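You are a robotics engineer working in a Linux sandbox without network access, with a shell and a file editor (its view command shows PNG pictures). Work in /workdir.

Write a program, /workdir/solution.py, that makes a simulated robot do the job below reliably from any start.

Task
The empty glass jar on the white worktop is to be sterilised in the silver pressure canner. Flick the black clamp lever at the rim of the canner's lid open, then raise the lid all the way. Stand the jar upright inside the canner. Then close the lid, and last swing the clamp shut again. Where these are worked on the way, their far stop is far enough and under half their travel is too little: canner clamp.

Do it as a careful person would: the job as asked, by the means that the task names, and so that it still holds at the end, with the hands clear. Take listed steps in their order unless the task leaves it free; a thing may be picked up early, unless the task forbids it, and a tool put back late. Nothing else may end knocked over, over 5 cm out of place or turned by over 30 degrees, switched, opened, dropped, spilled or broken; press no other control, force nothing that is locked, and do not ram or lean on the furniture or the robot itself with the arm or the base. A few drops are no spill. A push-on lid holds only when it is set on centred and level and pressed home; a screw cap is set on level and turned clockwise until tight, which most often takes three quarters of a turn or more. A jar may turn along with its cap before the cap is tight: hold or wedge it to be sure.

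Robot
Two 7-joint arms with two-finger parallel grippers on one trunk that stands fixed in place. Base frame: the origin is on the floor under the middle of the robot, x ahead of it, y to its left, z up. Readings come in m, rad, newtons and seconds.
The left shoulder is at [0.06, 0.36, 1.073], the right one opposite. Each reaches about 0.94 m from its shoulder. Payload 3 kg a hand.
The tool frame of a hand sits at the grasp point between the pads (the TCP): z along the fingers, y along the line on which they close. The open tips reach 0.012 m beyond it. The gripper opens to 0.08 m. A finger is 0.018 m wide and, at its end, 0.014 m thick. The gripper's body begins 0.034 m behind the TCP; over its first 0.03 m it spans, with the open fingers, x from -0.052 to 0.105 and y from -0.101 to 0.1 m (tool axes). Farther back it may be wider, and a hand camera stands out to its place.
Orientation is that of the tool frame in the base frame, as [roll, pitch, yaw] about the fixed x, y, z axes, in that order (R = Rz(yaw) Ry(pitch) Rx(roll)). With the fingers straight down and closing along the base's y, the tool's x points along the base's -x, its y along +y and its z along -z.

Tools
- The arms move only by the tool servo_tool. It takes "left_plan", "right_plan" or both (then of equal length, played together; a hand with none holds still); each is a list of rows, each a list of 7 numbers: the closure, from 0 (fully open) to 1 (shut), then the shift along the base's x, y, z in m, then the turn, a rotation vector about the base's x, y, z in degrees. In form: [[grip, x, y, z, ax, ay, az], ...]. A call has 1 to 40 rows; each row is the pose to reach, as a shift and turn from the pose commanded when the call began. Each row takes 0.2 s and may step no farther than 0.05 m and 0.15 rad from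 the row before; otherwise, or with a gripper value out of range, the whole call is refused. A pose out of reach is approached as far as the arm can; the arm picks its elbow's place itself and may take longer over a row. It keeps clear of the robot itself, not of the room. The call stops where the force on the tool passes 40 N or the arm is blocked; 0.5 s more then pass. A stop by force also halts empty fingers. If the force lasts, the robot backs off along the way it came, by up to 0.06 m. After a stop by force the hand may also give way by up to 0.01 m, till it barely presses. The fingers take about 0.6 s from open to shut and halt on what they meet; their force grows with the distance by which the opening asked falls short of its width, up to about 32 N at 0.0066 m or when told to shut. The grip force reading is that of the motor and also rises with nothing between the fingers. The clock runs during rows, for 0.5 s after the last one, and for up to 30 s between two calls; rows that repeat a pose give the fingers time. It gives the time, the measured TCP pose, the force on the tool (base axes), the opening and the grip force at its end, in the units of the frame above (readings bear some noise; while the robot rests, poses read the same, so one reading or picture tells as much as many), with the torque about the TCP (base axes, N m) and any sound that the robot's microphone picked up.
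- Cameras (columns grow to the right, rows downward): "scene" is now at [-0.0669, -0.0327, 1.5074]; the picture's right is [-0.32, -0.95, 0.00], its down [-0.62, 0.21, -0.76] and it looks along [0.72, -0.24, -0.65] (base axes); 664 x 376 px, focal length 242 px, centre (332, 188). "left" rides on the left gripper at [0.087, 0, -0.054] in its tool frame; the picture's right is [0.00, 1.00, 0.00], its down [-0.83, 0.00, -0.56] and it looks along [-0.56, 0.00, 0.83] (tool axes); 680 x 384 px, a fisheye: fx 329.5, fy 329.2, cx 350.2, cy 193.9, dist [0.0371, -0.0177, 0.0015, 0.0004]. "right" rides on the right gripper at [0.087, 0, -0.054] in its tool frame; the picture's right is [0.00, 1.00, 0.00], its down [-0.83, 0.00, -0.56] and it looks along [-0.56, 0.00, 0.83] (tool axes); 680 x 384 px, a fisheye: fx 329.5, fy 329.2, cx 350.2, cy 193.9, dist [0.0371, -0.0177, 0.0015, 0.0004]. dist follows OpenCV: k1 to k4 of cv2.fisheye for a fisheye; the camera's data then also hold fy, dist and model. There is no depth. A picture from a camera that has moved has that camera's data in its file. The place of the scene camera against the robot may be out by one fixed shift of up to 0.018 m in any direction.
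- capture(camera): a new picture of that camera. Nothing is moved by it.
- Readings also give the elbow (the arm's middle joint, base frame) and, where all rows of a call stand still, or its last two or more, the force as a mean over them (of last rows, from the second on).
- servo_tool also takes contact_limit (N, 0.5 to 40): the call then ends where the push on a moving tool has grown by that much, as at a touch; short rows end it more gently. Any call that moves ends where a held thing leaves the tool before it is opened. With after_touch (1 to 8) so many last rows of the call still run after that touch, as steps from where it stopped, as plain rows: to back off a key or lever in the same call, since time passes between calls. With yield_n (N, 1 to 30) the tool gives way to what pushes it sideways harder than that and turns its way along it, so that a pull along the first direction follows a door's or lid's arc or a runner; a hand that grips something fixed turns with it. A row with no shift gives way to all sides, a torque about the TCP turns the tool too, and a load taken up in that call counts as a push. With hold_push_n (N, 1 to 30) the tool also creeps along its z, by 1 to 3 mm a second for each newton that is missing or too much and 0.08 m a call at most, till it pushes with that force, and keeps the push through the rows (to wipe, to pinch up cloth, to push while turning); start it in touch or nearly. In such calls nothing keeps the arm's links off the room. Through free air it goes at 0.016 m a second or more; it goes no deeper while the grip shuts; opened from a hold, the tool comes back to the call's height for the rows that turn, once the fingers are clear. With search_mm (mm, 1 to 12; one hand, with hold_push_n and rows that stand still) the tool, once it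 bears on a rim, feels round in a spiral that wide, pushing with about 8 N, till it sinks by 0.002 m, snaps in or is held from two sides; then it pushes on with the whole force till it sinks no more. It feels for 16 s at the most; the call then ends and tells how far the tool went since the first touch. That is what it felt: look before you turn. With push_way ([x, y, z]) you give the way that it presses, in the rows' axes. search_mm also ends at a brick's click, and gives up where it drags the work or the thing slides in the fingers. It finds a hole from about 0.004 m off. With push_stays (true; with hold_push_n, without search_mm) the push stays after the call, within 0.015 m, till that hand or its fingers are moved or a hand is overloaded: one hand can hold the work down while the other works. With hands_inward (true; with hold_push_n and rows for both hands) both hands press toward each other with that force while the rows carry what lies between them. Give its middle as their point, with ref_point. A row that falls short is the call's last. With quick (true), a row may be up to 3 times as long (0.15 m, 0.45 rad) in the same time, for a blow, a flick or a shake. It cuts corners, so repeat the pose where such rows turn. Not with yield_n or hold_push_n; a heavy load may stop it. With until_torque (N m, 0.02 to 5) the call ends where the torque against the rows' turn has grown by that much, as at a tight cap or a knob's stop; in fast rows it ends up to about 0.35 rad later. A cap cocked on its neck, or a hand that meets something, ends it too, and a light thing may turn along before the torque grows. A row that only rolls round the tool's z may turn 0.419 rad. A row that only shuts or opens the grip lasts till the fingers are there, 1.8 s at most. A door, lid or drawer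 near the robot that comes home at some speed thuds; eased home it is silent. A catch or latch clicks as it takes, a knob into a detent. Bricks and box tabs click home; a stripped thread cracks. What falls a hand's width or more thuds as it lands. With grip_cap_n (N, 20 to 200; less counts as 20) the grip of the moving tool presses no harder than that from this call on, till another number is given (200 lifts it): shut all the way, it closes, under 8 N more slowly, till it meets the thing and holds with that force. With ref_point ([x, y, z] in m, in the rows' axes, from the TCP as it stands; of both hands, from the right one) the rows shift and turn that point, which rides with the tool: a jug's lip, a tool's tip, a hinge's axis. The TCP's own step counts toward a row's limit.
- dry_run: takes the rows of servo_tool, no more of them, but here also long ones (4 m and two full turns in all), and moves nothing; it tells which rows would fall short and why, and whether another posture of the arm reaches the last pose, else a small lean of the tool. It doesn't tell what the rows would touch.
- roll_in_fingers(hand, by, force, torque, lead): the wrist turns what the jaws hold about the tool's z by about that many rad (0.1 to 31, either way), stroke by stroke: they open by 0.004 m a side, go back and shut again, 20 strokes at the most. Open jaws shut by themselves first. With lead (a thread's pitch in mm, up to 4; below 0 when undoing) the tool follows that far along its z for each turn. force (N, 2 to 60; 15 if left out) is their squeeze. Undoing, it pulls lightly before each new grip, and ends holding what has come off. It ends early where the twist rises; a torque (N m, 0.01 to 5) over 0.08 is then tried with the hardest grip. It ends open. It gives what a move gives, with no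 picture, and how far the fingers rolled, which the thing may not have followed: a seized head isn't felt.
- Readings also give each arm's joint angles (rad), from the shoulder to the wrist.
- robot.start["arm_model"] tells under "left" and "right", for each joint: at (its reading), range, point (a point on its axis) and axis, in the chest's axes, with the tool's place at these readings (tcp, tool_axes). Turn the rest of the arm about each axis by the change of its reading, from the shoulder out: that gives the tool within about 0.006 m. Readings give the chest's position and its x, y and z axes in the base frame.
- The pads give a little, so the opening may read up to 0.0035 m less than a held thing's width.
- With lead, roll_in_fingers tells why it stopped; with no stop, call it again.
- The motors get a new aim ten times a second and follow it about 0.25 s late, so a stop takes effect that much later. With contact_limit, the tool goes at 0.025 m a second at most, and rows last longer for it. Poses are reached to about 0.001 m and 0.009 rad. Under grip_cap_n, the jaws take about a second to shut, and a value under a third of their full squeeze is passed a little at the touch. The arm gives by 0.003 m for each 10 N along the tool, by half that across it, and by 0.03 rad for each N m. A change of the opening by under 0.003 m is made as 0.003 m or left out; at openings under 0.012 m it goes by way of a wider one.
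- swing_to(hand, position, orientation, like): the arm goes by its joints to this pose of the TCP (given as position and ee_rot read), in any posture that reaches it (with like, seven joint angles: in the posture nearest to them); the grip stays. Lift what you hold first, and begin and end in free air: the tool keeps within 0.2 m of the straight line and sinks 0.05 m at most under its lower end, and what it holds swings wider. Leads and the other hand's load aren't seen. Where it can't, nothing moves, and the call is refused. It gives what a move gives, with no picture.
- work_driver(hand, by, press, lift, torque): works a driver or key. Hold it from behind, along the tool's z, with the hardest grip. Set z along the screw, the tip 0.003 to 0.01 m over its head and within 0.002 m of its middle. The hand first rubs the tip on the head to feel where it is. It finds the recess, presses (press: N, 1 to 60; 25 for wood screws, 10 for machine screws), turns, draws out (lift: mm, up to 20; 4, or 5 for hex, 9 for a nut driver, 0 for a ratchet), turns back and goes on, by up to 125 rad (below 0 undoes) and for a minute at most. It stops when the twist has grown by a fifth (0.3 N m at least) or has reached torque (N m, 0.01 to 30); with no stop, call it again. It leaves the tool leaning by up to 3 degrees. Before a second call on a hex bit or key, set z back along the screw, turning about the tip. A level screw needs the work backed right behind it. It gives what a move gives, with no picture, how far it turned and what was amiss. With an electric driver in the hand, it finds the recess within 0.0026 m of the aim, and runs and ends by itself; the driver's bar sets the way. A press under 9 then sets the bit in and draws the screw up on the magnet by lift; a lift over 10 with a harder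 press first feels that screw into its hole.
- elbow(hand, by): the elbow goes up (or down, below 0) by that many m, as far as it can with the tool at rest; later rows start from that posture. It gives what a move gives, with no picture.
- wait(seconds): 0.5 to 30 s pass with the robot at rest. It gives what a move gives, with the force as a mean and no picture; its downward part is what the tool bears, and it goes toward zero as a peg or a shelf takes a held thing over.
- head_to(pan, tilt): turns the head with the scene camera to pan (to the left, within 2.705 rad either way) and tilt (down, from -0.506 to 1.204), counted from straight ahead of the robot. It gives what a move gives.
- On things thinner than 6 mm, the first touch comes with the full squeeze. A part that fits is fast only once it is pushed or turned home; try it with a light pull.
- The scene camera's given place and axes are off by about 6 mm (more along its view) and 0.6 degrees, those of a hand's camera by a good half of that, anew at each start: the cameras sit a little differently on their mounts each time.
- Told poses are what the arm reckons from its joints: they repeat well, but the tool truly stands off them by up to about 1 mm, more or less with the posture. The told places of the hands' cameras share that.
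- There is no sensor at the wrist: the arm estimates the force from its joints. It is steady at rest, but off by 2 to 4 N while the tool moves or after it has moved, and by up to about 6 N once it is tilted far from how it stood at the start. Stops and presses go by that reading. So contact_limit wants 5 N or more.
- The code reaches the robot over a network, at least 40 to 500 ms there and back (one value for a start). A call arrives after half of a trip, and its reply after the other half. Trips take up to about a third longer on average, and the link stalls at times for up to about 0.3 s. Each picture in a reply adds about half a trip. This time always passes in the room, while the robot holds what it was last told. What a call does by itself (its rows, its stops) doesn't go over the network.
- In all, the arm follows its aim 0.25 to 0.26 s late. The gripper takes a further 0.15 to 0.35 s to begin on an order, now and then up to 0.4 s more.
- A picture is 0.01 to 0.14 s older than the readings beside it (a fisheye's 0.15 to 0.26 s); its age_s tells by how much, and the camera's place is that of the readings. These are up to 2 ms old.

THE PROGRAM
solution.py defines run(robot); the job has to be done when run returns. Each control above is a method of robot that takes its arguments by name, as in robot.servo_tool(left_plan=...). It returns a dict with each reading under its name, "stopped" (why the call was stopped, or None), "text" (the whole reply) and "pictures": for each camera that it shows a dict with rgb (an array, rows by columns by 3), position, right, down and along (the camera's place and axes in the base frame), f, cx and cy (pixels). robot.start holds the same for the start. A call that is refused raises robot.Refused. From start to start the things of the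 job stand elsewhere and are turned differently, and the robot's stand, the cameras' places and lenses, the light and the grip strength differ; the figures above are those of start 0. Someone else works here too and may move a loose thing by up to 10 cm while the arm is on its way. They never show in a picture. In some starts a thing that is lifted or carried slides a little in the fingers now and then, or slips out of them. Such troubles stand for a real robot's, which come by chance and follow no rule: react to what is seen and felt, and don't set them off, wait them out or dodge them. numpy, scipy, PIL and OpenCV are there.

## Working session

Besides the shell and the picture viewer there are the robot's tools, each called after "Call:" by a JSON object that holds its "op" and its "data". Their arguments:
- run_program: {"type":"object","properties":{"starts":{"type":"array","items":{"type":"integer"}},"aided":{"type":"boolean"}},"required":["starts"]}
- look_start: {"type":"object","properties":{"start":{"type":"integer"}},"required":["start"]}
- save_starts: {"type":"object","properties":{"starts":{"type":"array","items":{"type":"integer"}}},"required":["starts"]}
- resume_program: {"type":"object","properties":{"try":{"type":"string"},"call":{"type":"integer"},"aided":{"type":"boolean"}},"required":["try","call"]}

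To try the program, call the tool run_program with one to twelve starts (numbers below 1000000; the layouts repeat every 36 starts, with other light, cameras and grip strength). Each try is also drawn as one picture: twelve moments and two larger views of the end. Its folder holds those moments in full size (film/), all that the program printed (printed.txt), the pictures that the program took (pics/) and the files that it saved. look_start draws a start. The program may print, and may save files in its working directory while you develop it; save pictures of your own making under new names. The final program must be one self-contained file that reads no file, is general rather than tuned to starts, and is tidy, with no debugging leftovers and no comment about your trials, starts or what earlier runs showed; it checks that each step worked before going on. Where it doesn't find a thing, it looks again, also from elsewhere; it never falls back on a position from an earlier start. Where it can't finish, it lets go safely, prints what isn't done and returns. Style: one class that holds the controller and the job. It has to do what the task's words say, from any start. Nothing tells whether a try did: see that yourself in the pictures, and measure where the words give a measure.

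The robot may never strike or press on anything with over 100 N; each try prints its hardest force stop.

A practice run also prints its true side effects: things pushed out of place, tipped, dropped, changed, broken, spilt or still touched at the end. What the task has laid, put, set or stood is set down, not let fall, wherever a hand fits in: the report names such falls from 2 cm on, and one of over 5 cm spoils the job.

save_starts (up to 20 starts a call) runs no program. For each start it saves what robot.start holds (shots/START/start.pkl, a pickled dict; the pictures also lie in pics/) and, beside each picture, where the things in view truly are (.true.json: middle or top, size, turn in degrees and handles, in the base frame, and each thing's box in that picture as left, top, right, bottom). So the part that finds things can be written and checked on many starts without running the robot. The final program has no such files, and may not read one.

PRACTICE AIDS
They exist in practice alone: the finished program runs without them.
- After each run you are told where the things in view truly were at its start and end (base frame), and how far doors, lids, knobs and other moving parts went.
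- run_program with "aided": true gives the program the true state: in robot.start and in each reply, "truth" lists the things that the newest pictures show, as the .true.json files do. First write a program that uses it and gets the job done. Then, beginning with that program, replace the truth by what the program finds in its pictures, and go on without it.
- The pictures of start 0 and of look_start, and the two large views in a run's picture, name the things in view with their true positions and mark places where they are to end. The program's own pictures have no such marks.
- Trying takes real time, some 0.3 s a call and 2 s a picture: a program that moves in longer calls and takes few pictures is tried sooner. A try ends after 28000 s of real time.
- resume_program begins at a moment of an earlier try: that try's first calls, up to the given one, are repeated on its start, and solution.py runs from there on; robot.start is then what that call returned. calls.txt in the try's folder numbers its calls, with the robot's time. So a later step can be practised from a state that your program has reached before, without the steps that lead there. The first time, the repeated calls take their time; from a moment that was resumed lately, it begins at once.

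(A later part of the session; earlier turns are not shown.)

```bash
cd /workdir && for f in per t6 ds data find t12 t13; do echo "#### $f"; cat dev/$f.py; done
```

```text
#### per
import numpy as np, cv2
from scipy.spatial.transform import Rotation

def project(view, points):
    d = np.asarray(points) - view['position']
    x, y, z = d @ view['right'], d @ view['down'], d @ view['along']
    if 'dist' in view:
        r = np.hypot(x, y) + 1e-9
        t = np.arctan2(r, z)
        k = t * np.polyval([*view['dist'][::-1], 1], t * t) / r
    else:
        k = 1 / np.maximum(z, 1e-3)
    return np.stack([view['cx'] + view['f'] * k * x, view['cy'] + view.get('fy', view['f']) * k * y], -1)

def sample(image, uv):
    flat = uv.reshape(-1, uv.shape[-2], 2).astype(np.float32) - 0.5
    out = [cv2.remap(image, flat[i:i+20000], None, cv2.INTER_LINEAR, borderValue=np.nan) for i in range(0,len(flat),20000)]
    return np.concatenate(out).reshape(uv.shape[:-1])

def prepare(p):
    v = {k: (np.array(x, float) if k in ('position','right','down','along','dist') else x) for k, x in p.items()}
    g = np.log(np.asarray(p['rgb'], np.float32).mean(2) + 12)
    v['grey'] = cv2.GaussianBlur(g, (0, 0), 0.8)
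    return v

def steps(view, edges, gap, image=None):
    """brightness step from the left to the right of each edge piece (…,N,2,3)"""
    uv = project(view, edges)
    mid, t = uv.mean(-2), uv[..., 1, :] - uv[..., 0, :]
    n = gap * np.stack([-t[..., 1], t[..., 0]], -1) / (np.linalg.norm(t, axis=-1, keepdims=True) + 1e-9)
    im = view['grey'] if image is None else image
    return np.nan_to_num(sample(im, mid + n) - sample(im, mid - n))

def pieces(points, n=1):
    p = np.array(points, float)
    t = np.linspace(0, len(p) - 1, (len(p) - 1) * n + 1)
    q = np.stack([np.interp(t, np.arange(len(p)), p[:, i]) for i in range(3)], -1)
    return np.stack([q[:-1], q[1:]], 1)

def grid(centre, spans, counts):
    axes = [c + np.linspace(-s, s, n) for c, s, n in zip(centre, spans, counts)]
    return np.stack(np.meshgrid(*axes, indexing='ij'), -1).reshape(-1, len(centre))
#### t6
from per import *
import pickle,sys
from PIL import Image
def finger_edges():
    x=0.009
    E=np.concatenate([pieces([(x,0.049,-0.003),(x,0.049,0.011)],10),
        pieces([(x,0.041,-0.012),(x,0.048,-0.005)],8),
        pieces([(x,0.054,0.011),(x,0.054,-0.003)],5),
        pieces([(x,0.055,-0.0053),(x,0.065,-0.018)],5),
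        pieces([(x,0.0495,0.012),(x,0.0535,0.012)],3)])
    return np.concatenate([E,E[:,::-1]*[1,-1,1]])
F=finger_edges()
def toolview(p,pos,R):
    v=prepare(p); v['position']=R.T@(v['position']-pos)
    for k in ('right','down','along'): v[k]=R.T@v[k]
    return v
def calib(views):
    c=np.zeros(3)
    for span,n,gap in ((0.008,17,2.5),(0.0015,7,1.5),(0.0005,7,1.0)):
        G=grid(c,[span]*3,[n]*3)
        sc=sum(np.tanh(steps(v,F-G[:,None,None],gap)/0.8).mean(1) for v in views)/len(views)
        c=G[sc.argmax()]
    return c,sc.max()
if __name__=='__main__':
    out=[];tiles=[]
    for s in range(36):
        st=pickle.load(open(f'../shots/{s}/start.pkl','rb'))
        for h in ('left','right'):
            R=Rotation.from_euler('xyz',st[h+'_ee_rot']).as_matrix()
            v=toolview(st['pictures'][h],np.array(st[h+'_position']),R)
            c,sc=calib([v]); out.append(np.r_[c*1000,sc,(v['position']+c)*1000])
            if h=='left' and s<12:
                im=cv2.resize(v['rgb'],None,fx=2,fy=2,interpolation=cv2.INTER_CUBIC)
                for a in project(v,F-c).mean(1): cv2.circle(im,tuple(np.round(a*2+0.5).astype(int)),1,(255,0,255),-1)
                tiles.append(np.hstack([im[520:,200:540],im[520:,860:1200]]))
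    out=np.array(out); np.set_printoptions(precision=2,suppress=True)
    print(out[:16]); print(out.mean(0),out.std(0),out.min(0),out.max(0),sep='\n')
    Image.fromarray(np.vstack([np.hstack(tiles[i:i+2]) for i in range(0,12,2)])).save('/tmp/m.png')
#### ds
from per import *
import data,t6,pickle,os
def finger_edges():
    x=0.009
    E=np.concatenate([pieces([(x,0.049,-0.003),(x,0.049,0.009)],10),
        pieces([(x,0.041,-0.0118),(x,0.048,-0.005)],8),
        pieces([(x,0.0541,0.009),(x,0.0541,-0.003)],6),
        pieces([(x,0.057,-0.0073),(x,0.065,-0.0192)],6),
        pieces([(x,0.0498,0.0102),(x,0.0533,0.0102)],4)])
    return np.concatenate([E,E[:,::-1]*[1,-1,1]])
t6.F=finger_edges()+[-0.0004,0,-0.0018]
def turn(axis,deg): return Rotation.from_euler(axis,deg,degrees=True).as_matrix()
def getrun(r):
    d=data.load(r); cal={}
    for h in ('left','right'):
        cal[h]=t6.calib([t6.toolview(x['pic'],*x['pose']) for x in d if x['cam']==h and x['name'] in('survey','shut','jar_wide')])[0]
    last={}
    for x in d:
        v=prepare(x['pic']); 
        if x['cam']!='scene': v['position']=v['position']+x['pose'][1]@cal[x['cam']]
        x['v']=v; del x['pic']; last.update(x['truth']); l=last.get('canner lid')
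        x['fresh']='canner lid' in x['truth']
        if l:
            x['yaw']=np.degrees(np.arctan2(-l['axis'][0],l['axis'][1])); x['C']=(np.array(l['pivot'])-turn('z',x['yaw'])@[0.125,0,0])*[1,1,0]; x['lid']=l['now']
        x['clamp']=last.get('canner clamp',{}).get('now'); x['jar']=x['truth'].get('cream jar')
    return d
def circle(x,y,z,r,n,a0=0,a1=360):
    a=np.radians(np.linspace(a0,a1,n+1)); return pieces(np.c_[x+r*np.cos(a),y+r*np.sin(a),np.full(n+1,z)])
#### data
import glob,pickle,os,numpy as np
from cam import *
def load(run):
    saved,_=pickle.load(open(run+'/caps.pkl','rb'))
    files=[f for f in sorted(glob.glob(run+'/pics/*.png')) if not os.path.basename(f).startswith('000_')]
    out=[]
    for (name,c,meta,truth,pose,op),f in zip(saved,files):
        p={k:(np.array(v) if isinstance(v,list) else v) for k,v in meta.items()}
        p['rgb']=np.array(Image.open(f).convert('RGB'))
        out.append(dict(name=name,cam=c,pic=p,truth={t['name']:t for t in truth or []},pose=pose,opening=op,file=f,run=run))
    return out
def runs(pat='009_*'): return sorted(glob.glob('/workdir/runs/'+pat),key=lambda r:int(r.split('start')[-1]))
#### find
from ds import *
def both_sides(E,w):
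    n=np.cross(E[:,1]-E[:,0],[0,0,1]); n*=w/np.linalg.norm(n,axis=1,keepdims=True)
    return np.concatenate([E+n[:,None],(E-n[:,None])[:,::-1]])
def rect(x0,x1,w,z,n=6): return pieces([(x1,-w,z),(x1,w,z),(x0,w,z),(x0,-w,z),(x1,-w,z)],n)
H=both_sides(pieces([(x,y,1.041) for x,y in ((0.041,0.12),(0.028,0.1405),(0,0.149),(-0.028,0.1405),(-0.041,0.12))],4),0.0052)
HANDLES=np.concatenate([H,H*[-1,-1,1]])
LID=circle(0,0,1.0795,0.1173,72); KNOB=circle(-0.05,0,1.1105,0.0173,24); RIM=circle(0,0,1.07,0.11,72)
CLAMP=np.concatenate([rect(-0.008,0.030,0.0063,1.092),rect(-0.018,0.018,0.004,1.111)])
def place(E,G):
    a=np.radians(G[:,2])[:,None,None]; c,s=np.cos(a),np.sin(a)
    x,y,z=np.moveaxis(E,-1,0)
    return np.stack([c*x-s*y+G[:,0,None,None],s*x+c*y+G[:,1,None,None],z+0*a],-1)
def search(score,c,levels):
    for spans,counts,gap in levels:
        G=grid(c,spans,counts); s=np.concatenate([score(G[i:i+2000],gap) for i in range(0,len(G),2000)]); c=G[s.argmax()]
    return c,s.max()
def cscore(views,E): return lambda G,gap: np.mean([np.tanh(steps(v,place(E,G),gap)/0.3).mean(1) for v in views],0)
def coarse(views):
    c,s=search(cscore(views,LID[::2]),[0.6,0,0],[((0.3,0.55,0),(61,111,1),4)])
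    return search(cscore(views,np.concatenate([LID,KNOB,HANDLES])),c,[((0.012,0.012,60),(7,7,31),2),((0.004,0.004,4),(5,5,5),1.5)])
def fine(v,E,c):
    return search(cscore([v],E),c,[((0.12,0.12,0),(49,49,1),4),((0.008,0.008,20),(9,9,21),2.5),((0.002,0.002,2),(7,7,7),1.5),((0.0006,0.0006,0.6),(5,5,5),1.2)])
SHUT=np.concatenate([LID,KNOB,HANDLES]); OPEN=np.concatenate([RIM,HANDLES])
def clamp(v,c):
    W=c[:2]+turn('z',c[2])[:2,:2]@[-0.131,0]
    g,s=search(cscore([v],CLAMP),[*W,c[2]+45],[((0,0,65),(1,1,66),2),((0.001,0.001,3),(5,5,13),1.5)])
    return g[2]-c[2],s,(g[:2]-W)*1000
if __name__=='__main__':
    import time
    np.set_printoptions(precision=1,suppress=True,linewidth=200)
    for r in data.runs():
        for x in getrun(r):
            if x['name'] in('shut','unclamped','open','open_jar','closed','end') and x['fresh']:
                c0=np.r_[x['C'][:2]+[0.02,-0.03],0]
                t=time.time(); a,sa=fine(x['v'],SHUT,c0); b,sb=fine(x['v'],OPEN,c0); c=a if x['lid']<10 else b
                an,s,off=clamp(x['v'],c)
                k=cscore([x['v']],KNOB)(c[None],2)[0]
                print(r[-7:],f"{x['name']:10s} lid {x['lid']:5.1f} shut {sa:.2f} open {sb:.2f} knob {k:.2f}",(c[:2]-x['C'][:2])*1000,f"yaw {c[2]:.1f}/{x['yaw']:.1f} clamp {an:.1f}/{x['clamp']} {s:.2f}",off,round(time.time()-t,1))
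#### t12
from find import *
import json,time
np.set_printoptions(precision=1,suppress=True,linewidth=200)
def start(s):
    st=pickle.load(open(f'../shots/{s}/start.pkl','rb')); V={}; T={}
    for h in ('left','right'):
        R=Rotation.from_euler('xyz',st[h+'_ee_rot']).as_matrix()
        c,_=t6.calib([t6.toolview(st['pictures'][h],np.array(st[h+'_position']),R)])
        V[h]=prepare(st['pictures'][h]); V[h]['position']+=R@c
    V['scene']=prepare(st['pictures']['scene'])
    for c in V:
        d=json.load(open(f'../shots/{s}/pics/000_{c}.true.json')); d=d if isinstance(d,list) else d.get('things',d)
        for t in d: T.setdefault(t['name'],t)
    return V,T
if __name__=='__main__':
  for s in range(36):
    V,T=start(s); C=np.array(T['canner lid']['centre'][:2]); o=[]
    for vs in (['left','right'],['left'],['right'],['scene']):
        c,sc=coarse([V[k] for k in vs]); o+=[np.r_[(c[:2]-C)*1000,c[2]],f'{sc:.2f}']
    print(s,*o)
#### t13
from find import *
from scipy.optimize import minimize
np.set_printoptions(precision=1,suppress=True,linewidth=200)
X=[]
for r in data.runs():
    for x in getrun(r):
        if x['name'] in('shut','unclamped','closed','end') and x['fresh'] and x['lid']<1:
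            x['c'],_=fine(x['v'],SHUT,np.r_[x['C'][:2],0]); X.append(x)
def model(a):
    b0,b1,bw,bz0,bz1,wl,ww,wz,px=np.array(a)/1000
    return np.concatenate([rect(b0,b1,bw,bz0),rect(b0,b1,bw,bz1),rect(-wl,wl,ww,bz1),rect(-wl,wl,ww,wz)]),px
def sc(x,E,px,ang,gap,k):
    c=x['c']; W=c[:2]+turn('z',c[2])[:2,:2]@[px,0]
    G=np.c_[np.tile(W,(len(ang),1)),c[2]+np.array(ang)]
    return np.tanh(steps(x['v'],place(E,G),gap)/k).mean(1)
a=np.array([-8,30,6.3,1084,1092,18,4,1111,-131.])
def f(a):
    E,px=model(a); return -np.mean([sc(x,E,px,[x['clamp']],1.2,1.5)[0] for x in X])
r=minimize(f,a,method='Nelder-Mead',options=dict(xatol=0.03,fatol=1e-5,maxfev=900,initial_simplex=np.vstack([a,a+0.5*np.eye(len(a))]))); print(r.x,r.fun,f(a))
A=np.arange(-20,111,1.)
for aa in (a,r.x):
  E,px=model(aa)
  for gap,k in ((1.5,1.5),(2.5,1.5),(2,3)):
    print(gap,k,np.array([A[sc(x,E,px,A,gap,k).argmax()]-x['clamp'] for x in X]).astype(int))
# mask version
def corners(x0,x1,w,z0,z1): return np.array([(x,y,z) for x in (x0,x1) for y in(-w,w) for z in (z0,z1)])
B=np.array([corners(-0.008,0.030,0.0063,1.084,1.092),corners(-0.018,0.018,0.004,1.092,1.111)])
def mk(x):
    c=x['c']; W=c[:2]+turn('z',c[2])[:2,:2]@[-0.131,0]; out=[]; g=x['v']['grey']
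    for uv in project(x['v'],place(B,np.c_[np.tile(W,(len(A),1)),c[2]+A])):
        m=np.zeros(g.shape,np.uint8)
        for u in uv: cv2.fillConvexPoly(m,cv2.convexHull(np.round(u*16).astype(np.int32)),1,shift=4)
        out.append(cv2.mean(g,m)[0])
    return A[np.argmin(out)]
print(np.array([mk(x)-x['clamp'] for x in X]).astype(int))
print(np.array([x['clamp'] for x in X]).astype(int))
```

```bash
cd /workdir && for f in t15 t17 t19 t20 kin; do echo "#### $f"; cat dev/$f.py; done; ls dev runs
```

```text
#### t15
from find import *
from t12 import start
np.set_printoptions(precision=2,suppress=True,linewidth=220)
def back(E): return E[:,::-1]
def wall(r,z0,z1,n): 
    E=pieces([(0,r,z0),(0,r,z1)],n); return np.concatenate([E,back(E)*[1,-1,1]])
RINGS_IN=np.concatenate([back(circle(0,0,1.018,0.0305,16,-125,125)),back(circle(0,0,0.902,0.030,6,-55,55))])
RINGS_OUT=np.concatenate([circle(0,0,0.902,0.0375,10,-70,70),circle(0,0,1.018,0.0348,14,60,300)])
WALL=np.concatenate([wall(0.0345,0.935,0.985,5),wall(0.030,0.908,0.928,2)])
def jar_edges(v,G,lift):
    d=v['position'][:2]-G; az=np.degrees(np.arctan2(d[:,1],d[:,0])); lean=np.degrees(np.arcsin(np.minimum(0.035/np.hypot(*d.T),1)))
    n=WALL[WALL[:,0,1]>0]; m=WALL[WALL[:,0,1]<0]
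    inner=np.concatenate([place(RINGS_IN,np.c_[G,az]),place(n,np.c_[G,az-lean]),place(m,np.c_[G,az+lean])],1)
    return inner+[0,0,lift],place(RINGS_OUT,np.c_[G,az])+[0,0,lift]
def jscore(v,lift=0,k=0.1):
    def f(G,gap):
        i,o=jar_edges(v,G,lift); i=np.tanh(steps(v,i,gap)/k); o=np.tanh(steps(v,o,gap)/k)
        return np.concatenate([i,abs(o) if lift else o],1).mean(1)
    return f
def dense(f,c,span,step,gap):
    G=grid(c,span,[int(2*s/step)+1 for s in span]); return G,np.concatenate([f(G[i:i+3000],gap) for i in range(0,len(G),3000)])
if __name__=='__main__':
  S=[]
  for s in range(0,36,3):
    V,T=start(s); S.append((f'start{s}',V['right'],np.array(T['cream jar']['centre'])))
  for r in data.runs():
    for x in getrun(r):
        if x['jar'] and x['jar']['tilt']==0 and x['cam']!='scene':
            J=np.array(x['jar']['centre']); d=np.linalg.norm(x['v']['position']-J)
            if abs(J[2]-0.959)<0.002 and (x['name']=='jar_wide' or (x['name']=='survey' and x['cam']=='right') or (x['name']=='jar_near' and d<0.2)): S.append((x['name']+r[-7:],x['v'],J))
            if x['name'] in('placed','open_jar') and abs(J[2]-0.965)<0.003: S.append((x['name']+r[-7:],x['v'],J))
  for nm,v,J in sorted(S,key=lambda s:s[0]):
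    lift=0.006 if J[2]>0.962 else 0
    f=jscore(v,lift); near='near' in nm or lift
    G,s=dense(f,J[:2]+0.0007,(0.07,0.07) if near else (0.2,0.3),0.0015 if near else 0.003,2)
    d=np.linalg.norm(G-J[:2],axis=1); b=G[s.argmax()]
    c,sc=search(f,b,[((0.003,0.003),(13,13),1.5)])
    print(f'{nm:18s} best {s.max():.2f} fine {sc:.2f} err',(c-J[:2])*1000,f'false>6mm {s[d>0.006].max():.2f} >30mm {s[d>0.03].max():.2f}')
#### t17
from t15 import *
import sys
def field(v,sig=1.5,eps=0.012):
    L=cv2.GaussianBlur(np.log(v['rgb'].astype(np.float32)+12),(0,0),0.8)
    gx,gy=cv2.Sobel(L,-1,1,0,scale=1/8),cv2.Sobel(L,-1,0,1,scale=1/8)
    a,b,t=[cv2.GaussianBlur(x.mean(2),(0,0),sig) for x in (gx*gx-gy*gy,2*gx*gy,gx*gx+gy*gy)]
    v['A'],v['B']=a/(t+eps**2),b/(t+eps**2)
    v['green']=cv2.GaussianBlur(L[...,1]-L[...,0],(0,0),1.5)
def aligned(v,E):
    uv=project(v,E); mid,t=uv.mean(-2),uv[...,1,:]-uv[...,0,:]; a=2*np.arctan2(t[...,1],t[...,0])
    return -np.nan_to_num(sample(v['A'],mid)*np.cos(a)+sample(v['B'],mid)*np.sin(a))
OR=np.concatenate([circle(0,0,1.016,0.0325,28),circle(0,0,0.902,0.035,12,-80,80)])
OW=wall(0.0365,0.915,0.995,7)
def outline(v,G,lift):
    d=v['position'][:2]-G; az=np.degrees(np.arctan2(d[:,1],d[:,0])); lean=np.degrees(np.arcsin(np.minimum(0.035/np.hypot(*d.T),1)))
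    n=OW[OW[:,0,1]>0]; m=OW[OW[:,0,1]<0]
    return np.concatenate([place(OR,np.c_[G,az]),place(n,np.c_[G,az-lean]),place(m,np.c_[G,az+lean])],1)+[0,0,lift]
def sets():
  S=[]
  for s in range(0,36,3):
    V,T=start(s); S.append((f'start{s}',V['right'],np.array(T['cream jar']['centre'])))
  for r in data.runs():
    seen=set()
    for x in getrun(r):
        if x['jar'] and x['jar']['tilt']==0 and x['cam']!='scene':
            J=np.array(x['jar']['centre']); d=np.linalg.norm(x['v']['position']-J); key=(x['name'],x['cam'],tuple(J))
            if key in seen: continue
            seen.add(key)
            if abs(J[2]-0.959)<0.002 and (x['name']=='jar_wide' or (x['name']=='survey' and x['cam']=='right') or (x['name']=='jar_near' and d<0.2)): S.append((x['name']+r[-7:],x['v'],J))
            if x['name'] in('placed','open_jar') and abs(J[2]-0.965)<0.003: S.append((x['name']+r[-7:],x['v'],J))
  return sorted(S,key=lambda s:s[0])
if __name__=='__main__':
  for nm,v,J in sets():
    lift=0.006 if J[2]>0.962 else 0; field(v)
    near='near' in nm or lift
    a=((0.07,0.07),0.0015) if near else ((0.2,0.3),0.003)
    G,s1=dense(jscore(v,lift),J[:2]+0.0007,*a,2)
    G,s2=dense(lambda G,gap:aligned(v,outline(v,G,lift)).mean(1),J[:2]+0.0007,*a,2)
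    d=np.linalg.norm(G-J[:2],axis=1); o=f'{nm:18s}'
    for s in (s1,s2,(s1+s2)/2):
        o+=f' | {s[d<0.008].max():.2f} vs {s[d>0.02].max():.2f} err {d[s.argmax()]*1000:3.0f}'
    print(o)
#### t19
from t17 import *
import time
np.set_printoptions(precision=1,suppress=True,linewidth=220)
for r in data.runs():
    s=int(r.split('start')[-1]); st=pickle.load(open(f'../shots/{s}/start.pkl','rb')); d=data.load(r); o=[]
    for h,names in (('left',('survey','shut','open')),('right',('survey','jar_wide'))):
        R=Rotation.from_euler('xyz',st[h+'_ee_rot']).as_matrix()
        c,sc=t6.calib([t6.toolview(st['pictures'][h],np.array(st[h+'_position']),R)]); o+=[h,f'{sc:.2f}']
        for n in names:
            X=[x for x in d if x['name']==n and x['cam']==h]
            if X: c2,sc=t6.calib([t6.toolview(X[0]['pic'],*X[0]['pose'])]); o+=[(c2-c)*1000]
    print(s,*o)
def beam(score,c,levels):
    c=np.atleast_2d(c)
    for spans,counts,gap,keep in levels:
        G=(c[:,None]+grid(np.zeros(c.shape[1]),spans,counts)).reshape(-1,c.shape[1]); s=np.concatenate([score(G[i:i+2000],gap) for i in range(0,len(G),2000)]); c=G[np.argsort(-s)[:keep]]
    return c[0],s.max()
bad=0
for s in range(36):
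    V,T=start(s); C=np.array(T['canner lid']['centre'][:2]); o=[]
    for vs in (['left'],['right'],['scene']):
        t=time.time()
        c,sc=beam(cscore([V[k] for k in vs],SHUT[::2]),[0.6,0,0],[((0.3,0.55,0),(61,111,1),3,200),((0,0,45),(1,1,13),3,20),((0.006,0.006,4),(5,5,3),2,1)]); o+=[np.r_[(c[:2]-C)*1000,c[2]],f'{sc:.2f}']
    print(s,*o,round(time.time()-t,2))
#### t20
from kin import *
import json
np.set_printoptions(precision=2,suppress=True,linewidth=200)
S=np.array([0.06,-0.36,1.073]); HINGE=np.array([0.125,0,1.075])
def reach(p,R):
    w=p-0.207*R[:,2]-S; a=w@R[:,2]; return np.hypot(a,np.linalg.norm(w-a*R[:,2])-0.088)
q1,e=ik('right',np.array([0.42,-0.32,1.28]),down(90,45),np.array([-1.86,1.05,2.37,2.37,-0.05,1.12,-0.92])); print(q1,e,fk('right',q1,True)[2][3])
def edge(C,a,b,out=0):
    R=turn('y',a-90)@turn('z',-b)@down(90,90)
    return C+HINGE+turn('y',a)@(np.array([-0.05,-0.093,1.078])-HINGE)-out*R[:,2],R
for s in range(36):
    T={}
    for c in ('scene','left','right'):
        d=json.load(open(f'../shots/{s}/pics/000_{c}.true.json')); d=d if isinstance(d,list) else d.get('things',d)
        for t in d: T.setdefault(t['name'],t)
    C=np.array(T['canner lid']['centre'])*[1,1,0]
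    b=next((b for b in range(0,36,5) if reach(*edge(C,103,b))<0.703),99)
    rs=[reach(*edge(C,a,b*np.clip((a-40)/55,0,1))) for a in (30,50,70,80,90,103)]
    q=q1
    q,e=ik('right',*edge(C,30,0,0.07),q); qa=q
    for a in (30,50,70,90,103): q,e=ik('right',*edge(C,a,b*np.clip((a-40)/55,0,1)),q)
    print(s,C[:2],b,np.array(rs),qa,q,round(e,4))
#### kin
import numpy as np,pickle
from scipy.spatial.transform import Rotation as Rot
from scipy.optimize import least_squares
M=pickle.load(open('/workdir/shots/0/start.pkl','rb'))['arm_model']
def fk(h,q,full=False):
    m=M[h]; R=np.eye(3); t=np.zeros(3); pts=[]; axs=[]
    for i in range(7):
        a=np.array(m['axis'][i]); a/=np.linalg.norm(a); p=np.array(m['point'][i])
        pts.append(R@p+t+[0,0,1.073]); axs.append(R@a)
        Ri=Rot.from_rotvec(a*(q[i]-m['at'][i])).as_matrix()
        t=R@(p-Ri@p)+t; R=R@Ri
    P=R@np.array(m['tcp'])+t+[0,0,1.073]; T=R@np.array(m['tool_axes']).T
    return (P,T,np.array(pts),np.array(axs)) if full else (P,T)
def ik(h,P,T,q0,w=0.003):
    lo,hi=np.array(M[h]['range']).T
    def f(q):
        p,t=fk(h,q); return np.r_[p-P,0.2*Rot.from_matrix(t@T.T).as_rotvec(),w*(q-q0)]
    r=least_squares(f,np.clip(q0,lo+1e-3,hi-1e-3),bounds=(lo,hi)); return r.x,np.linalg.norm(r.fun[:6])
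def turn(axis,deg): return Rot.from_euler(axis,deg,degrees=True).as_matrix()
def down(yaw=0,pitch=0): return turn('z',yaw)@turn('y',180-pitch)
dev:
aided.py
base.py
cam.py
data.py
ds.py
e1.py
e2.py
e3.py
e4.py
e5.py
find.py
kin.py
mont.py
per.py
t1.py
t10.py
t11.py
t12.py
t13.py
t14.py
t15.py
t16.py
t17.py
t18.py
t19.py
t2.py
t20.py
t3.py
t4.py
t5.py
t6.py
t7.py
t8.py
t9.py

runs:
002_start1
004_start0
005_start0
006_start0
007_start0
008_start0
009_start1
009_start10
009_start11
009_start22
009_start25
009_start28
009_start30
009_start32
009_start4
009_start7
010_start4
```

View /workdir/start0/pics/000_scene.png

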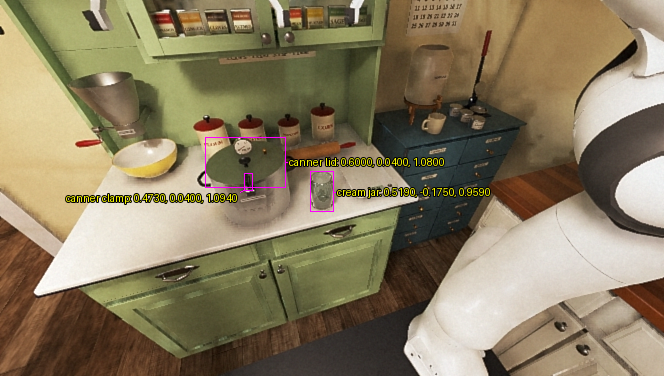

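```bash
cd /workdir && ls runs/009_start28 runs/009_start28/pics && cat runs/009_start28/log.txt | cut -c1-230 && cat dev/mont.py dev/cam.py
```

```text
runs/009_start28:
calls.txt
caps.pkl
film
film.png
log.txt
pics
printed.txt
solution.py

runs/009_start28/pics:
000_left.json
000_left.png
000_right.json
000_right.png
000_scene.json
000_scene.png
002_left.json
002_left.png
004_right.json
004_right.png
008_left.json
008_left.png
020_left.json
020_left.png
042_left.json
042_left.png
044_left.json
044_left.png
046_left.json
046_left.png
050_left.json
050_left.png
052_left.json
052_left.png
057_left.json
057_left.png
059_left.json
059_left.png
063_left.json
063_left.png
065_left.json
065_left.png
070_left.json
070_left.png
072_left.json
072_left.png
075_left.json
075_left.png
078_left.json
078_left.png
082_left.json
082_left.png
085_left.json
085_left.png
088_left.json
088_left.png
090_left.json
090_left.png
survey     1.6 l [0.3796, 0.2694, 1.3599] err [-0.4 -0.6 -0.1] 0.0 F [-0.3, -0.5, -0.3] T [0.0, -0.02, -0.07] op 0.08 0.1 q [0.13, -0.58, 0.09, 1.87, 0.05, 1.85, 0.21]  
   look survey lid [0.725, 0.229, 1.075] [0.0, 1.0, 0.0] -0.0 clamp 0.0 jar [0.696, -0.023, 0.959] 0
survey     3.9 r [0.3804, -0.2006, 1.3294] err [ 0.4 -0.6 -0.6] 0.0 F [0.0, -0.3, -1.9] T [0.02, -0.09, 0.03] op 0.08 0.0 q [0.52, -0.55, -0.04, 1.93, -0.02, 1.75, 0.48]  
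   look survey lid [0.725, 0.229, 1.075] [0.0, 1.0, 0.0] -0.0 clamp 0.0 jar [0.696, -0.023, 0.959] 0
park       5.9 r [0.3294, -0.4207, 1.3303] err [-0.6 -0.7  0.3] 0.2 F [0.4, -1.2, -1.4] T [0.07, 0.04, 0.08] op 0.08 0.1 q [0.44, -0.85, -0.32, 2.06, -0.25, 1.89, 0.14]  
look       8.0 l [0.495, 0.2286, 1.2202] err [ 0.  -0.4  0.2] 0.0 F [0.5, 0.2, 0.5] T [-0.12, -0.05, -0.17] op 0.08 0.1 q [0.12, -0.34, 0.14, 2.04, 0.05, 1.43, 0.25]  
   look shut lid [0.725, 0.229, 1.075] [0.0, 1.0, 0.0] -0.0 clamp 0.0 jar [0.696, -0.023, 0.959] 0
over wing  13.7 l [0.4688, 0.2288, 1.1453] err [-0.2 -0.2  0.6] 0.2 F [-0.3, -0.6, -0.1] T [0.15, -0.06, 0.04] op 0.0401 0.1 q [0.57, -0.42, -0.23, 2.3, -0.1, 1.25, -2.5]  
over wing  14.7 l [0.4689, 0.2292, 1.137] err [-0.1  0.2  0. ] 0.3 F [0.7, 1.2, 1.4] T [-0.11, 0.16, 0.04] op 0.0401 0.0 q [0.61, -0.42, -0.27, 2.32, -0.12, 1.23, -2.73]  
wing       16.6 l [0.469, 0.2288, 1.1066] err [ 0.  -0.2 -0.4] 0.2 F [1.0, 1.1, 0.5] T [-0.15, 0.02, 0.08] op 0.0401 0.0 q [0.61, -0.4, -0.27, 2.38, -0.12, 1.15, -2.73]  
grip       18.0 l [0.4691, 0.2289, 1.1067] err [ 0.1 -0.1 -0.3] 0.2 F [1.0, 1.4, 0.7] T [-0.18, 0.11, 0.04] op 0.008 45.0 q [0.61, -0.4, -0.27, 2.38, -0.12, 1.15, -2.73]  
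turn       23.1 l [0.4687, 0.2281, 1.1069] err [-0.3 -0.9 -0.1] 1.5 F [-1.6, -3.7, -0.1] T [0.08, -0.11, -0.87] op 0.0082 45.2 q [0.36, -0.39, -0.04, 2.38, -0.02, 1.15, -1.22]  
grip       24.5 l [0.4688, 0.2288, 1.1066] err [-0.2 -0.2 -0.4] 0.0 F [-0.1, 0.5, 0.0] T [-0.01, 0.1, -0.05] op 0.0401 0.0 q [0.36, -0.39, -0.04, 2.38, -0.02, 1.15, -1.19]  
off wing   26.0 l [0.4689, 0.2293, 1.187] err [-0.1  0.3  0. ] 0.4 F [0.1, 1.3, -0.4] T [-0.19, -0.03, -0.03] op 0.0401 0.1 q [0.37, -0.42, -0.05, 2.2, -0.02, 1.35, -1.24]  
look       29.6 l [0.4949, 0.229, 1.2203] err [-0.1  0.   0.3] 0.1 F [-0.8, -0.6, -2.2] T [-0.01, -0.14, -0.05] op 0.08 0.0 q [0.12, -0.34, 0.14, 2.04, 0.05, 1.43, 0.25]  
   look unclamped lid [0.725, 0.23, 1.075] [-0.01, 1.0, 0.0] -0.0 clamp 90.0 jar [0.696, -0.023, 0.959] 0
over knob  31.2 l [0.5505, 0.228, 1.1397] err [ 0.5 -0.3 -0.3] 0.3 F [0.4, -0.1, -0.6] T [0.06, 0.06, -0.14] op 0.06 0.1 q [0.11, -0.17, 0.14, 2.08, 0.03, 1.22, 0.25]  
knob       33.3 l [0.55, 0.2283, 1.1051] err [-0.   0.   0.1] 0.3 F [-0.2, 0.5, -2.1] T [-0.03, -0.07, 0.03] op 0.06 0.0 q [0.11, -0.15, 0.14, 2.15, 0.03, 1.13, 0.25]  
grip       35.0 l [0.5499, 0.2285, 1.1052] err [-0.1  0.2  0.2] 0.3 F [-0.5, 1.2, -1.9] T [-0.09, -0.13, -0.04] op 0.0334 45.0 q [0.11, -0.15, 0.14, 2.15, 0.03, 1.13, 0.25]  
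lid30      38.6 l [0.5892, 0.2288, 1.1875] err [ 0.7  0.2 -1. ] 0.3 F [4.5, -0.6, -6.8] T [0.09, 0.28, -0.1] op 0.0333 44.6 q [0.1, -0.06, 0.14, 1.83, 0.01, 1.37, 0.25]  
side       44.9 r [0.5766, 0.064, 1.1656] err [ 0.  -1.5  0.5] 0.3 F [0.8, 0.0, -1.8] T [0.34, 0.1, 0.33] op 0.05 0.0 q [2.42, -1.54, -1.46, 2.11, -0.36, 0.2, -2.17]  
edge       47.1 r [0.5759, 0.1348, 1.1654] err [ 0.  -0.7  0.3] 0.3 F [0.9, -1.5, -1.5] T [0.33, 0.12, 0.28] op 0.05 0.1 q [2.62, -1.51, -1.49, 1.97, -0.36, 0.13, -2.16]  
grip       50.5 r [0.5755, 0.1346, 1.1646] err [-0.4 -0.9 -0.5] 0.3 F [-0.5, -1.1, -1.1] T [0.34, 0.25, 0.36] op 0.0131 21.2 q [2.62, -1.51, -1.49, 1.98, -0.36, 0.13, -2.16]  
grip       51.9 r [0.5759, 0.1347, 1.1655] err [ 0.  -0.8  0.4] 0.4 F [0.7, 0.1, -2.1] T [0.49, 0.05, 0.3] op 0.0192 0.1 q [2.62, -1.52, -1.49, 1.98, -0.36, 0.13, -2.17]  
grip       53.2 l [0.588, 0.2285, 1.1882] err [-0.5 -0.1 -0.3] 0.2 F [0.8, 1.3, -1.0] T [-0.16, 0.14, 0.05] op 0.0602 0.0 q [0.1, -0.06, 0.14, 1.84, 0.01, 1.36, 0.25]  
park       56.8 l [0.3306, 0.4393, 1.3297] err [ 0.6 -0.7 -0.3] 0.1 F [-1.1, 0.9, -0.9] T [-0.11, -0.14, -0.03] op 0.0602 0.0 q [-0.02, -0.77, -0.14, 2.07, -0.1, 1.83, -0.14]  
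!!lid96    61.2 r [0.7108, 0.1354, 1.249] err [-36.4  -1.8   0.3] 11.8 F [-1.2, 0.5, -2.2] T [0.51, -0.02, 0.14] op 0.0192 0.0 q [2.86, -1.25, -1.56, 1.33, 0.16, 0.53, -1.5]   right hand out of reach, approached as far as the arm 
!!lid100   62.1 r [0.7111, 0.1344, 1.2502] err [-51.2  -3.    4. ] 16.9 F [-1.7, 0.7, -2.4] T [0.38, 0.16, 0.18] op 0.0192 0.1 q [2.85, -1.27, -1.54, 1.33, 0.11, 0.53, -1.47]   right hand out of reach, approached as far as the arm
grip       64.0 r [0.7113, 0.1343, 1.2501] err [ 0.2 -0.1 -0.1] 0.1 F [-1.9, 0.8, -2.3] T [0.34, 0.1, 0.14] op 0.0502 0.1 q [2.85, -1.27, -1.54, 1.33, 0.11, 0.53, -1.47]  
!!leave    65.2 r [0.7521, 0.0949, 1.2471] err [422.1 514.9 -82.9] 116.0 F [-0.3, 0.6, -0.5] T [0.26, 0.07, 0.4] op 0.0502 0.0 q [2.86, -1.31, -1.53, 1.18, 0.06, 0.68, -1.22]   right hand out of reach, approached as far as the arm
look       68.7 l [0.4956, 0.2279, 1.2198] err [ 0.6  0.2 -0.2] 0.3 F [-0.5, 0.5, 1.6] T [-0.07, -0.09, 0.0] op 0.08 0.1 q [0.07, -0.34, 0.18, 2.04, 0.07, 1.43, 0.25]  
   look open lid [0.723, 0.231, 1.075] [-0.01, 1.0, 0.0] 87.9 clamp 90.0 jar [0.696, -0.023, 0.959] 0
hand left 0.7982830705632865 0.7424183456784994
jar look   71.4 l [0.5481, -0.0231, 1.2499] err [ 0.1 -0.1 -0.1] 0.3 F [-1.0, 1.0, 0.3] T [-0.14, -0.05, -0.04] op 0.08 0.0 q [0.3, 0.24, 0.44, 1.32, -0.1, 1.6, 0.73]  
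   look jar_wide lid [0.723, 0.231, 1.075] [-0.01, 1.0, 0.0] 87.9 clamp 90.0 jar [0.696, -0.023, 0.959] 0
!!over jar 72.9 l [0.5528, -0.0227, 1.2314] err [-143.2    0.3  171.4] 58.6 F [-0.4, -0.2, -0.2] T [0.0, 0.01, -0.04] op 0.08 0.1 q [0.31, 0.24, 0.41, 1.36, -0.1, 1.56, 0.99]   left hand out of reach, approached as far as the arm 
   look jar_near lid [0.723, 0.231, 1.075] [-0.01, 1.0, 0.0] 87.9 clamp 90.0 jar [0.696, -0.023, 0.959] 0
!!jar      74.0 l [0.5526, -0.0228, 1.2314] err [-1.434e+02  2.000e-01  2.204e+02] 58.6 F [-0.3, -0.5, 0.1] T [0.05, 0.04, -0.05] op 0.08 0.0 q [0.31, 0.24, 0.41, 1.36, -0.1, 1.56, 0.99]   left hand out of reach, approached as far
grip       75.6 l [0.5526, -0.0228, 1.2315] err [0.  0.  0.1] 0.0 F [-0.5, -0.6, 0.1] T [0.06, 0.03, -0.07] op 0.0 34.8 q [0.31, 0.24, 0.41, 1.36, -0.1, 1.56, 0.99]  
   look jar_gripped lid [0.723, 0.231, 1.075] [-0.01, 1.0, 0.0] 87.9 clamp 90.0 jar [0.696, -0.023, 0.959] 0
!!lift     76.7 l [0.5526, -0.0228, 1.2315] err [-143.4    0.2  191.5] 58.6 F [-0.4, -0.5, -0.1] T [0.01, 0.03, -0.07] op 0.0 34.9 q [0.31, 0.24, 0.41, 1.36, -0.1, 1.56, 0.99]   left hand out of reach, approached as far as the arm
   look jar_lifted lid [0.723, 0.231, 1.075] [-0.01, 1.0, 0.0] 87.9 clamp 90.0 jar [0.696, -0.023, 0.959] 0
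grip       78.6 l [0.5526, -0.0228, 1.2315] err [0. 0. 0.] 0.0 F [-0.3, -0.5, 0.0] T [0.05, 0.04, -0.06] op 0.08 0.0 q [0.31, 0.24, 0.41, 1.36, -0.1, 1.56, 0.99]  
!!back     79.5 l [0.5526, -0.0228, 1.2315] err [-15.4   0.2  71.5] 58.6 F [-0.4, -0.4, 0.0] T [0.03, 0.04, -0.06] op 0.08 0.0 q [0.31, 0.24, 0.41, 1.36, -0.1, 1.56, 0.99]   left hand out of reach, approached as far as the arm can
jar look   81.1 l [0.548, -0.0234, 1.2501] err [-0.  -0.4  0.1] 0.3 F [-0.2, 0.4, -0.4] T [-0.04, 0.01, -0.11] op 0.08 0.1 q [0.3, 0.25, 0.44, 1.31, -0.1, 1.61, 0.73]  
   look jar_wide lid [0.723, 0.231, 1.075] [-0.01, 1.0, 0.0] 87.9 clamp 90.0 jar [0.696, -0.023, 0.959] 0
!!over jar 82.6 l [0.552, -0.0228, 1.2308] err [-144.     0.2  170.8] 58.3 F [-0.6, 1.9, 1.1] T [-0.17, -0.02, 0.01] op 0.08 0.1 q [0.32, 0.24, 0.41, 1.37, -0.09, 1.55, 0.99]   left hand out of reach, approached as far as the arm 
   look jar_near lid [0.723, 0.231, 1.075] [-0.01, 1.0, 0.0] 87.9 clamp 90.0 jar [0.696, -0.023, 0.959] 0
!!jar      83.7 l [0.552, -0.0228, 1.2307] err [-1.440e+02  2.000e-01  2.197e+02] 58.4 F [0.0, 2.0, 1.2] T [-0.29, -0.03, 0.03] op 0.08 0.0 q [0.32, 0.24, 0.41, 1.37, -0.09, 1.55, 0.99]   left hand out of reach, approached as far 
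grip       85.7 l [0.552, -0.0228, 1.2306] err [ 0.   0.  -0.1] 0.0 F [-0.1, 2.0, 1.3] T [-0.24, -0.04, 0.04] op 0.0 32.6 q [0.32, 0.24, 0.41, 1.37, -0.09, 1.55, 0.99]  
   look jar_gripped lid [0.723, 0.231, 1.075] [-0.01, 1.0, 0.0] 87.9 clamp 90.0 jar [0.696, -0.023, 0.959] 0
!!lift     86.8 l [0.552, -0.0228, 1.2306] err [-144.     0.2  190.6] 58.4 F [-0.1, 2.0, 1.4] T [-0.25, -0.06, 0.05] op 0.0 32.5 q [0.32, 0.24, 0.41, 1.37, -0.09, 1.55, 0.99]   left hand out of reach, approached as far as the arm 
   look jar_lifted lid [0.723, 0.231, 1.075] [-0.01, 1.0, 0.0] 87.9 clamp 90.0 jar [0.696, -0.023, 0.959] 0
grip       88.7 l [0.552, -0.0228, 1.2306] err [0. 0. 0.] 0.0 F [0.0, 2.1, 1.4] T [-0.28, -0.03, 0.05] op 0.0796 0.1 q [0.32, 0.24, 0.41, 1.37, -0.09, 1.55, 0.99]  
!!back     89.5 l [0.552, -0.0228, 1.2306] err [-16.    0.2  70.6] 58.4 F [-0.1, 2.0, 1.4] T [-0.24, -0.02, 0.04] op 0.0796 0.2 q [0.32, 0.24, 0.41, 1.37, -0.09, 1.55, 0.99]   left hand out of reach, approached as far as the arm c
jar look   91.2 l [0.5478, -0.0232, 1.2506] err [-0.2 -0.2  0.6] 0.5 F [0.7, 0.7, -0.3] T [-0.02, 0.02, -0.18] op 0.0796 0.0 q [0.31, 0.24, 0.43, 1.32, -0.11, 1.6, 0.73]  
   look jar_wide lid [0.723, 0.231, 1.075] [-0.01, 1.0, 0.0] 87.9 clamp 90.0 jar [0.696, -0.023, 0.959] 0
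!!over jar 92.7 l [0.552, -0.0237, 1.2312] err [-144.    -0.7  171.2] 58.6 F [-1.0, -0.6, 1.5] T [0.02, -0.06, 0.05] op 0.0796 0.0 q [0.32, 0.24, 0.41, 1.37, -0.1, 1.55, 0.99]   left hand out of reach, approached as far as the arm
   look jar_near lid [0.723, 0.231, 1.075] [-0.01, 1.0, 0.0] 87.9 clamp 90.0 jar [0.696, -0.023, 0.959] 0
!!jar      93.8 l [0.5519, -0.0237, 1.2314] err [-144.1   -0.7  220.4] 58.6 F [-0.8, -1.0, 1.2] T [0.01, -0.05, -0.02] op 0.0796 0.1 q [0.32, 0.24, 0.41, 1.37, -0.1, 1.55, 0.99]   left hand out of reach, approached as far as the a
grip       95.5 l [0.5519, -0.0238, 1.2314] err [ 0.  -0.1  0. ] 0.0 F [-0.8, -0.8, 1.2] T [0.0, -0.07, -0.02] op 0.0 35.1 q [0.32, 0.24, 0.41, 1.37, -0.1, 1.55, 0.99]  
   look jar_gripped lid [0.723, 0.231, 1.075] [-0.01, 1.0, 0.0] 87.9 clamp 90.0 jar [0.696, -0.023, 0.959] 0
!!lift     96.5 l [0.5519, -0.0238, 1.2314] err [-144.1   -0.8  191.4] 58.6 F [-0.9, -0.9, 1.1] T [0.01, -0.07, -0.03] op 0.0 34.5 q [0.32, 0.24, 0.41, 1.37, -0.1, 1.55, 0.99]   left hand out of reach, approached as far as the arm
   look jar_lifted lid [0.723, 0.231, 1.075] [-0.01, 1.0, 0.0] 87.9 clamp 90.0 jar [0.696, -0.023, 0.959] 0
grip       98.4 l [0.5519, -0.0238, 1.2314] err [0. 0. 0.] 0.0 F [-0.9, -0.9, 1.1] T [0.01, -0.08, -0.03] op 0.08 0.0 q [0.32, 0.24, 0.41, 1.37, -0.1, 1.55, 0.99]  
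!!back     99.3 l [0.5519, -0.0238, 1.2314] err [-16.1  -0.8  71.4] 58.6 F [-1.0, -1.0, 1.1] T [0.01, -0.08, 0.0] op 0.08 0.2 q [0.32, 0.24, 0.41, 1.37, -0.1, 1.55, 0.99]   left hand out of reach, approached as far as the arm can:
jar look   100.9 l [0.5483, -0.0231, 1.2502] err [ 0.3 -0.1  0.2] 0.3 F [0.6, 1.0, 0.4] T [-0.15, 0.07, -0.21] op 0.08 0.1 q [0.31, 0.24, 0.43, 1.31, -0.1, 1.61, 0.73]  
   look jar_wide lid [0.723, 0.231, 1.075] [-0.01, 1.0, 0.0] 87.9 clamp 90.0 jar [0.696, -0.023, 0.959] 0
!!over jar 102.4 l [0.5522, -0.0229, 1.2323] err [-1.438e+02  1.000e-01  1.723e+02] 58.6 F [0.1, 0.4, 1.8] T [-0.08, 0.03, 0.04] op 0.08 0.1 q [0.32, 0.24, 0.4, 1.36, -0.09, 1.56, 0.99]   left hand out of reach, approached as far 
   look jar_near lid [0.723, 0.231, 1.075] [-0.01, 1.0, 0.0] 87.9 clamp 90.0 jar [0.696, -0.023, 0.959] 0
!!jar      103.5 l [0.5522, -0.0228, 1.2324] err [-1.438e+02  2.000e-01  2.214e+02] 58.6 F [0.1, 0.4, 1.8] T [-0.09, 0.01, 0.05] op 0.08 0.0 q [0.32, 0.24, 0.4, 1.36, -0.09, 1.56, 0.98]   left hand out of reach, approached as far 
grip       105.4 l [0.5522, -0.0229, 1.2324] err [ 0.  -0.1  0. ] 0.0 F [0.2, 0.5, 1.7] T [-0.1, 0.04, 0.06] op 0.0 35.4 q [0.32, 0.24, 0.4, 1.36, -0.09, 1.56, 0.98]  
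   look jar_gripped lid [0.723, 0.231, 1.075] [-0.01, 1.0, 0.0] 87.9 clamp 90.0 jar [0.696, -0.023, 0.959] 0
!!lift     106.4 l [0.5522, -0.0229, 1.2324] err [-1.438e+02  1.000e-01  1.924e+02] 58.6 F [0.1, 0.6, 1.7] T [-0.11, 0.04, 0.07] op 0.0 34.6 q [0.32, 0.24, 0.4, 1.36, -0.09, 1.56, 0.98]   left hand out of reach, approached as far 
   look jar_lifted lid [0.723, 0.231, 1.075] [-0.01, 1.0, 0.0] 87.9 clamp 90.0 jar [0.696, -0.023, 0.959] 0
grip       108.3 l [0.5522, -0.0229, 1.2324] err [0. 0. 0.] 0.0 F [0.1, 0.5, 1.8] T [-0.1, 0.01, 0.08] op 0.08 0.0 q [0.32, 0.24, 0.4, 1.36, -0.09, 1.56, 0.98]  
!!back     109.2 l [0.5522, -0.0229, 1.2324] err [-15.8   0.1  72.4] 58.6 F [0.1, 0.4, 1.7] T [-0.08, 0.04, 0.06] op 0.08 0.0 q [0.32, 0.24, 0.4, 1.36, -0.09, 1.56, 0.98]   left hand out of reach, approached as far as the arm can:
import sys,glob
from PIL import Image
def mont(files,out,cols=2,scale=1.0):
    ims=[Image.open(f).convert('RGB') for f in files]
    w=int(max(i.width for i in ims)*scale);h=int(max(i.height for i in ims)*scale)
    W=Image.new('RGB',(w*cols,h*((len(ims)+cols-1)//cols)))
    for k,i in enumerate(ims): W.paste(i.resize((int(i.width*scale),int(i.height*scale)),Image.LANCZOS),(w*(k%cols),h*(k//cols)))
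    W.save(out)
if __name__=='__main__':
    mont(sys.argv[4:],sys.argv[1],int(sys.argv[2]),float(sys.argv[3]))
import numpy as np, cv2, pickle, json
from PIL import Image
def loadpic(png):
    d=json.load(open(png[:-4]+'.json')); d={k:(np.array(v) if isinstance(v,list) else v) for k,v in d.items()}
    d['rgb']=np.array(Image.open(png).convert('RGB')); return d
def proj(p,P):
    P=np.asarray(P,float)-p['position']
    x,y,z=P@p['right'],P@p['down'],P@p['along']
    if 'dist' in p:
        r=np.hypot(x,y)+1e-12; th=np.arctan2(r,z); k=p['dist']
        td=th*(1+k[0]*th**2+k[1]*th**4+k[2]*th**6+k[3]*th**8)
        return np.stack([p['cx']+p['f']*td*x/r,p['cy']+p['fy']*td*y/r],-1)
    return np.stack([p['cx']+p['f']*x/z,p['cy']+p['f']*y/z],-1)
def ray(p,uv):
    uv=np.asarray(uv,float)
    a=(uv[...,0]-p['cx'])/p['f']; b=(uv[...,1]-p['cy'])/p.get('fy',p['f'])
    if 'dist' in p:
        td=np.hypot(a,b)+1e-12; th=td.copy(); k=p['dist']
        for _ in range(8): th=td/(1+k[0]*th**2+k[1]*th**4+k[2]*th**6+k[3]*th**8)
        x,y,z=np.sin(th)*a/td,np.sin(th)*b/td,np.cos(th)
    else:
        n=np.sqrt(a*a+b*b+1); x,y,z=a/n,b/n,1/n
    return x[...,None]*p['right']+y[...,None]*p['down']+z[...,None]*p['along']
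def ortho(p,origin,u,v,ext,res):
    """picture of plane origin+a*u+b*v ; rows b descending"""
    a=np.arange(ext[0],ext[1],res); b=np.arange(ext[3],ext[2],-res)
    A,Bb=np.meshgrid(a,b)
    uv=proj(p,np.array(origin)+A[...,None]*np.array(u)+Bb[...,None]*np.array(v)).astype(np.float32)
    return cv2.remap(p['rgb'],uv[...,0],uv[...,1],cv2.INTER_CUBIC)
def grid(im,ext,res,step=0.01):
    im=im.copy(); o=im.copy()
    for a in np.arange(np.ceil(ext[0]/step),ext[1]/step):
        x=int(round((a*step-ext[0])/res)); cv2.line(o,(x,0),(x,im.shape[0]),(255,0,255),1)
        if a%2==0: cv2.putText(im,f'{a*step:.2f}',(x-12,12),0,0.35,(255,255,0),1)
    for b in np.arange(np.ceil(ext[2]/step),ext[3]/step):
        y=int(round((ext[3]-b*step)/res)); cv2.line(o,(0,y),(im.shape[1],y),(255,0,255),1)
        if b%2==0: cv2.putText(im,f'{b*step:.2f}',(0,y+4),0,0.35,(255,255,0),1)
    return cv2.addWeighted(im,0.75,o,0.25,0)
```

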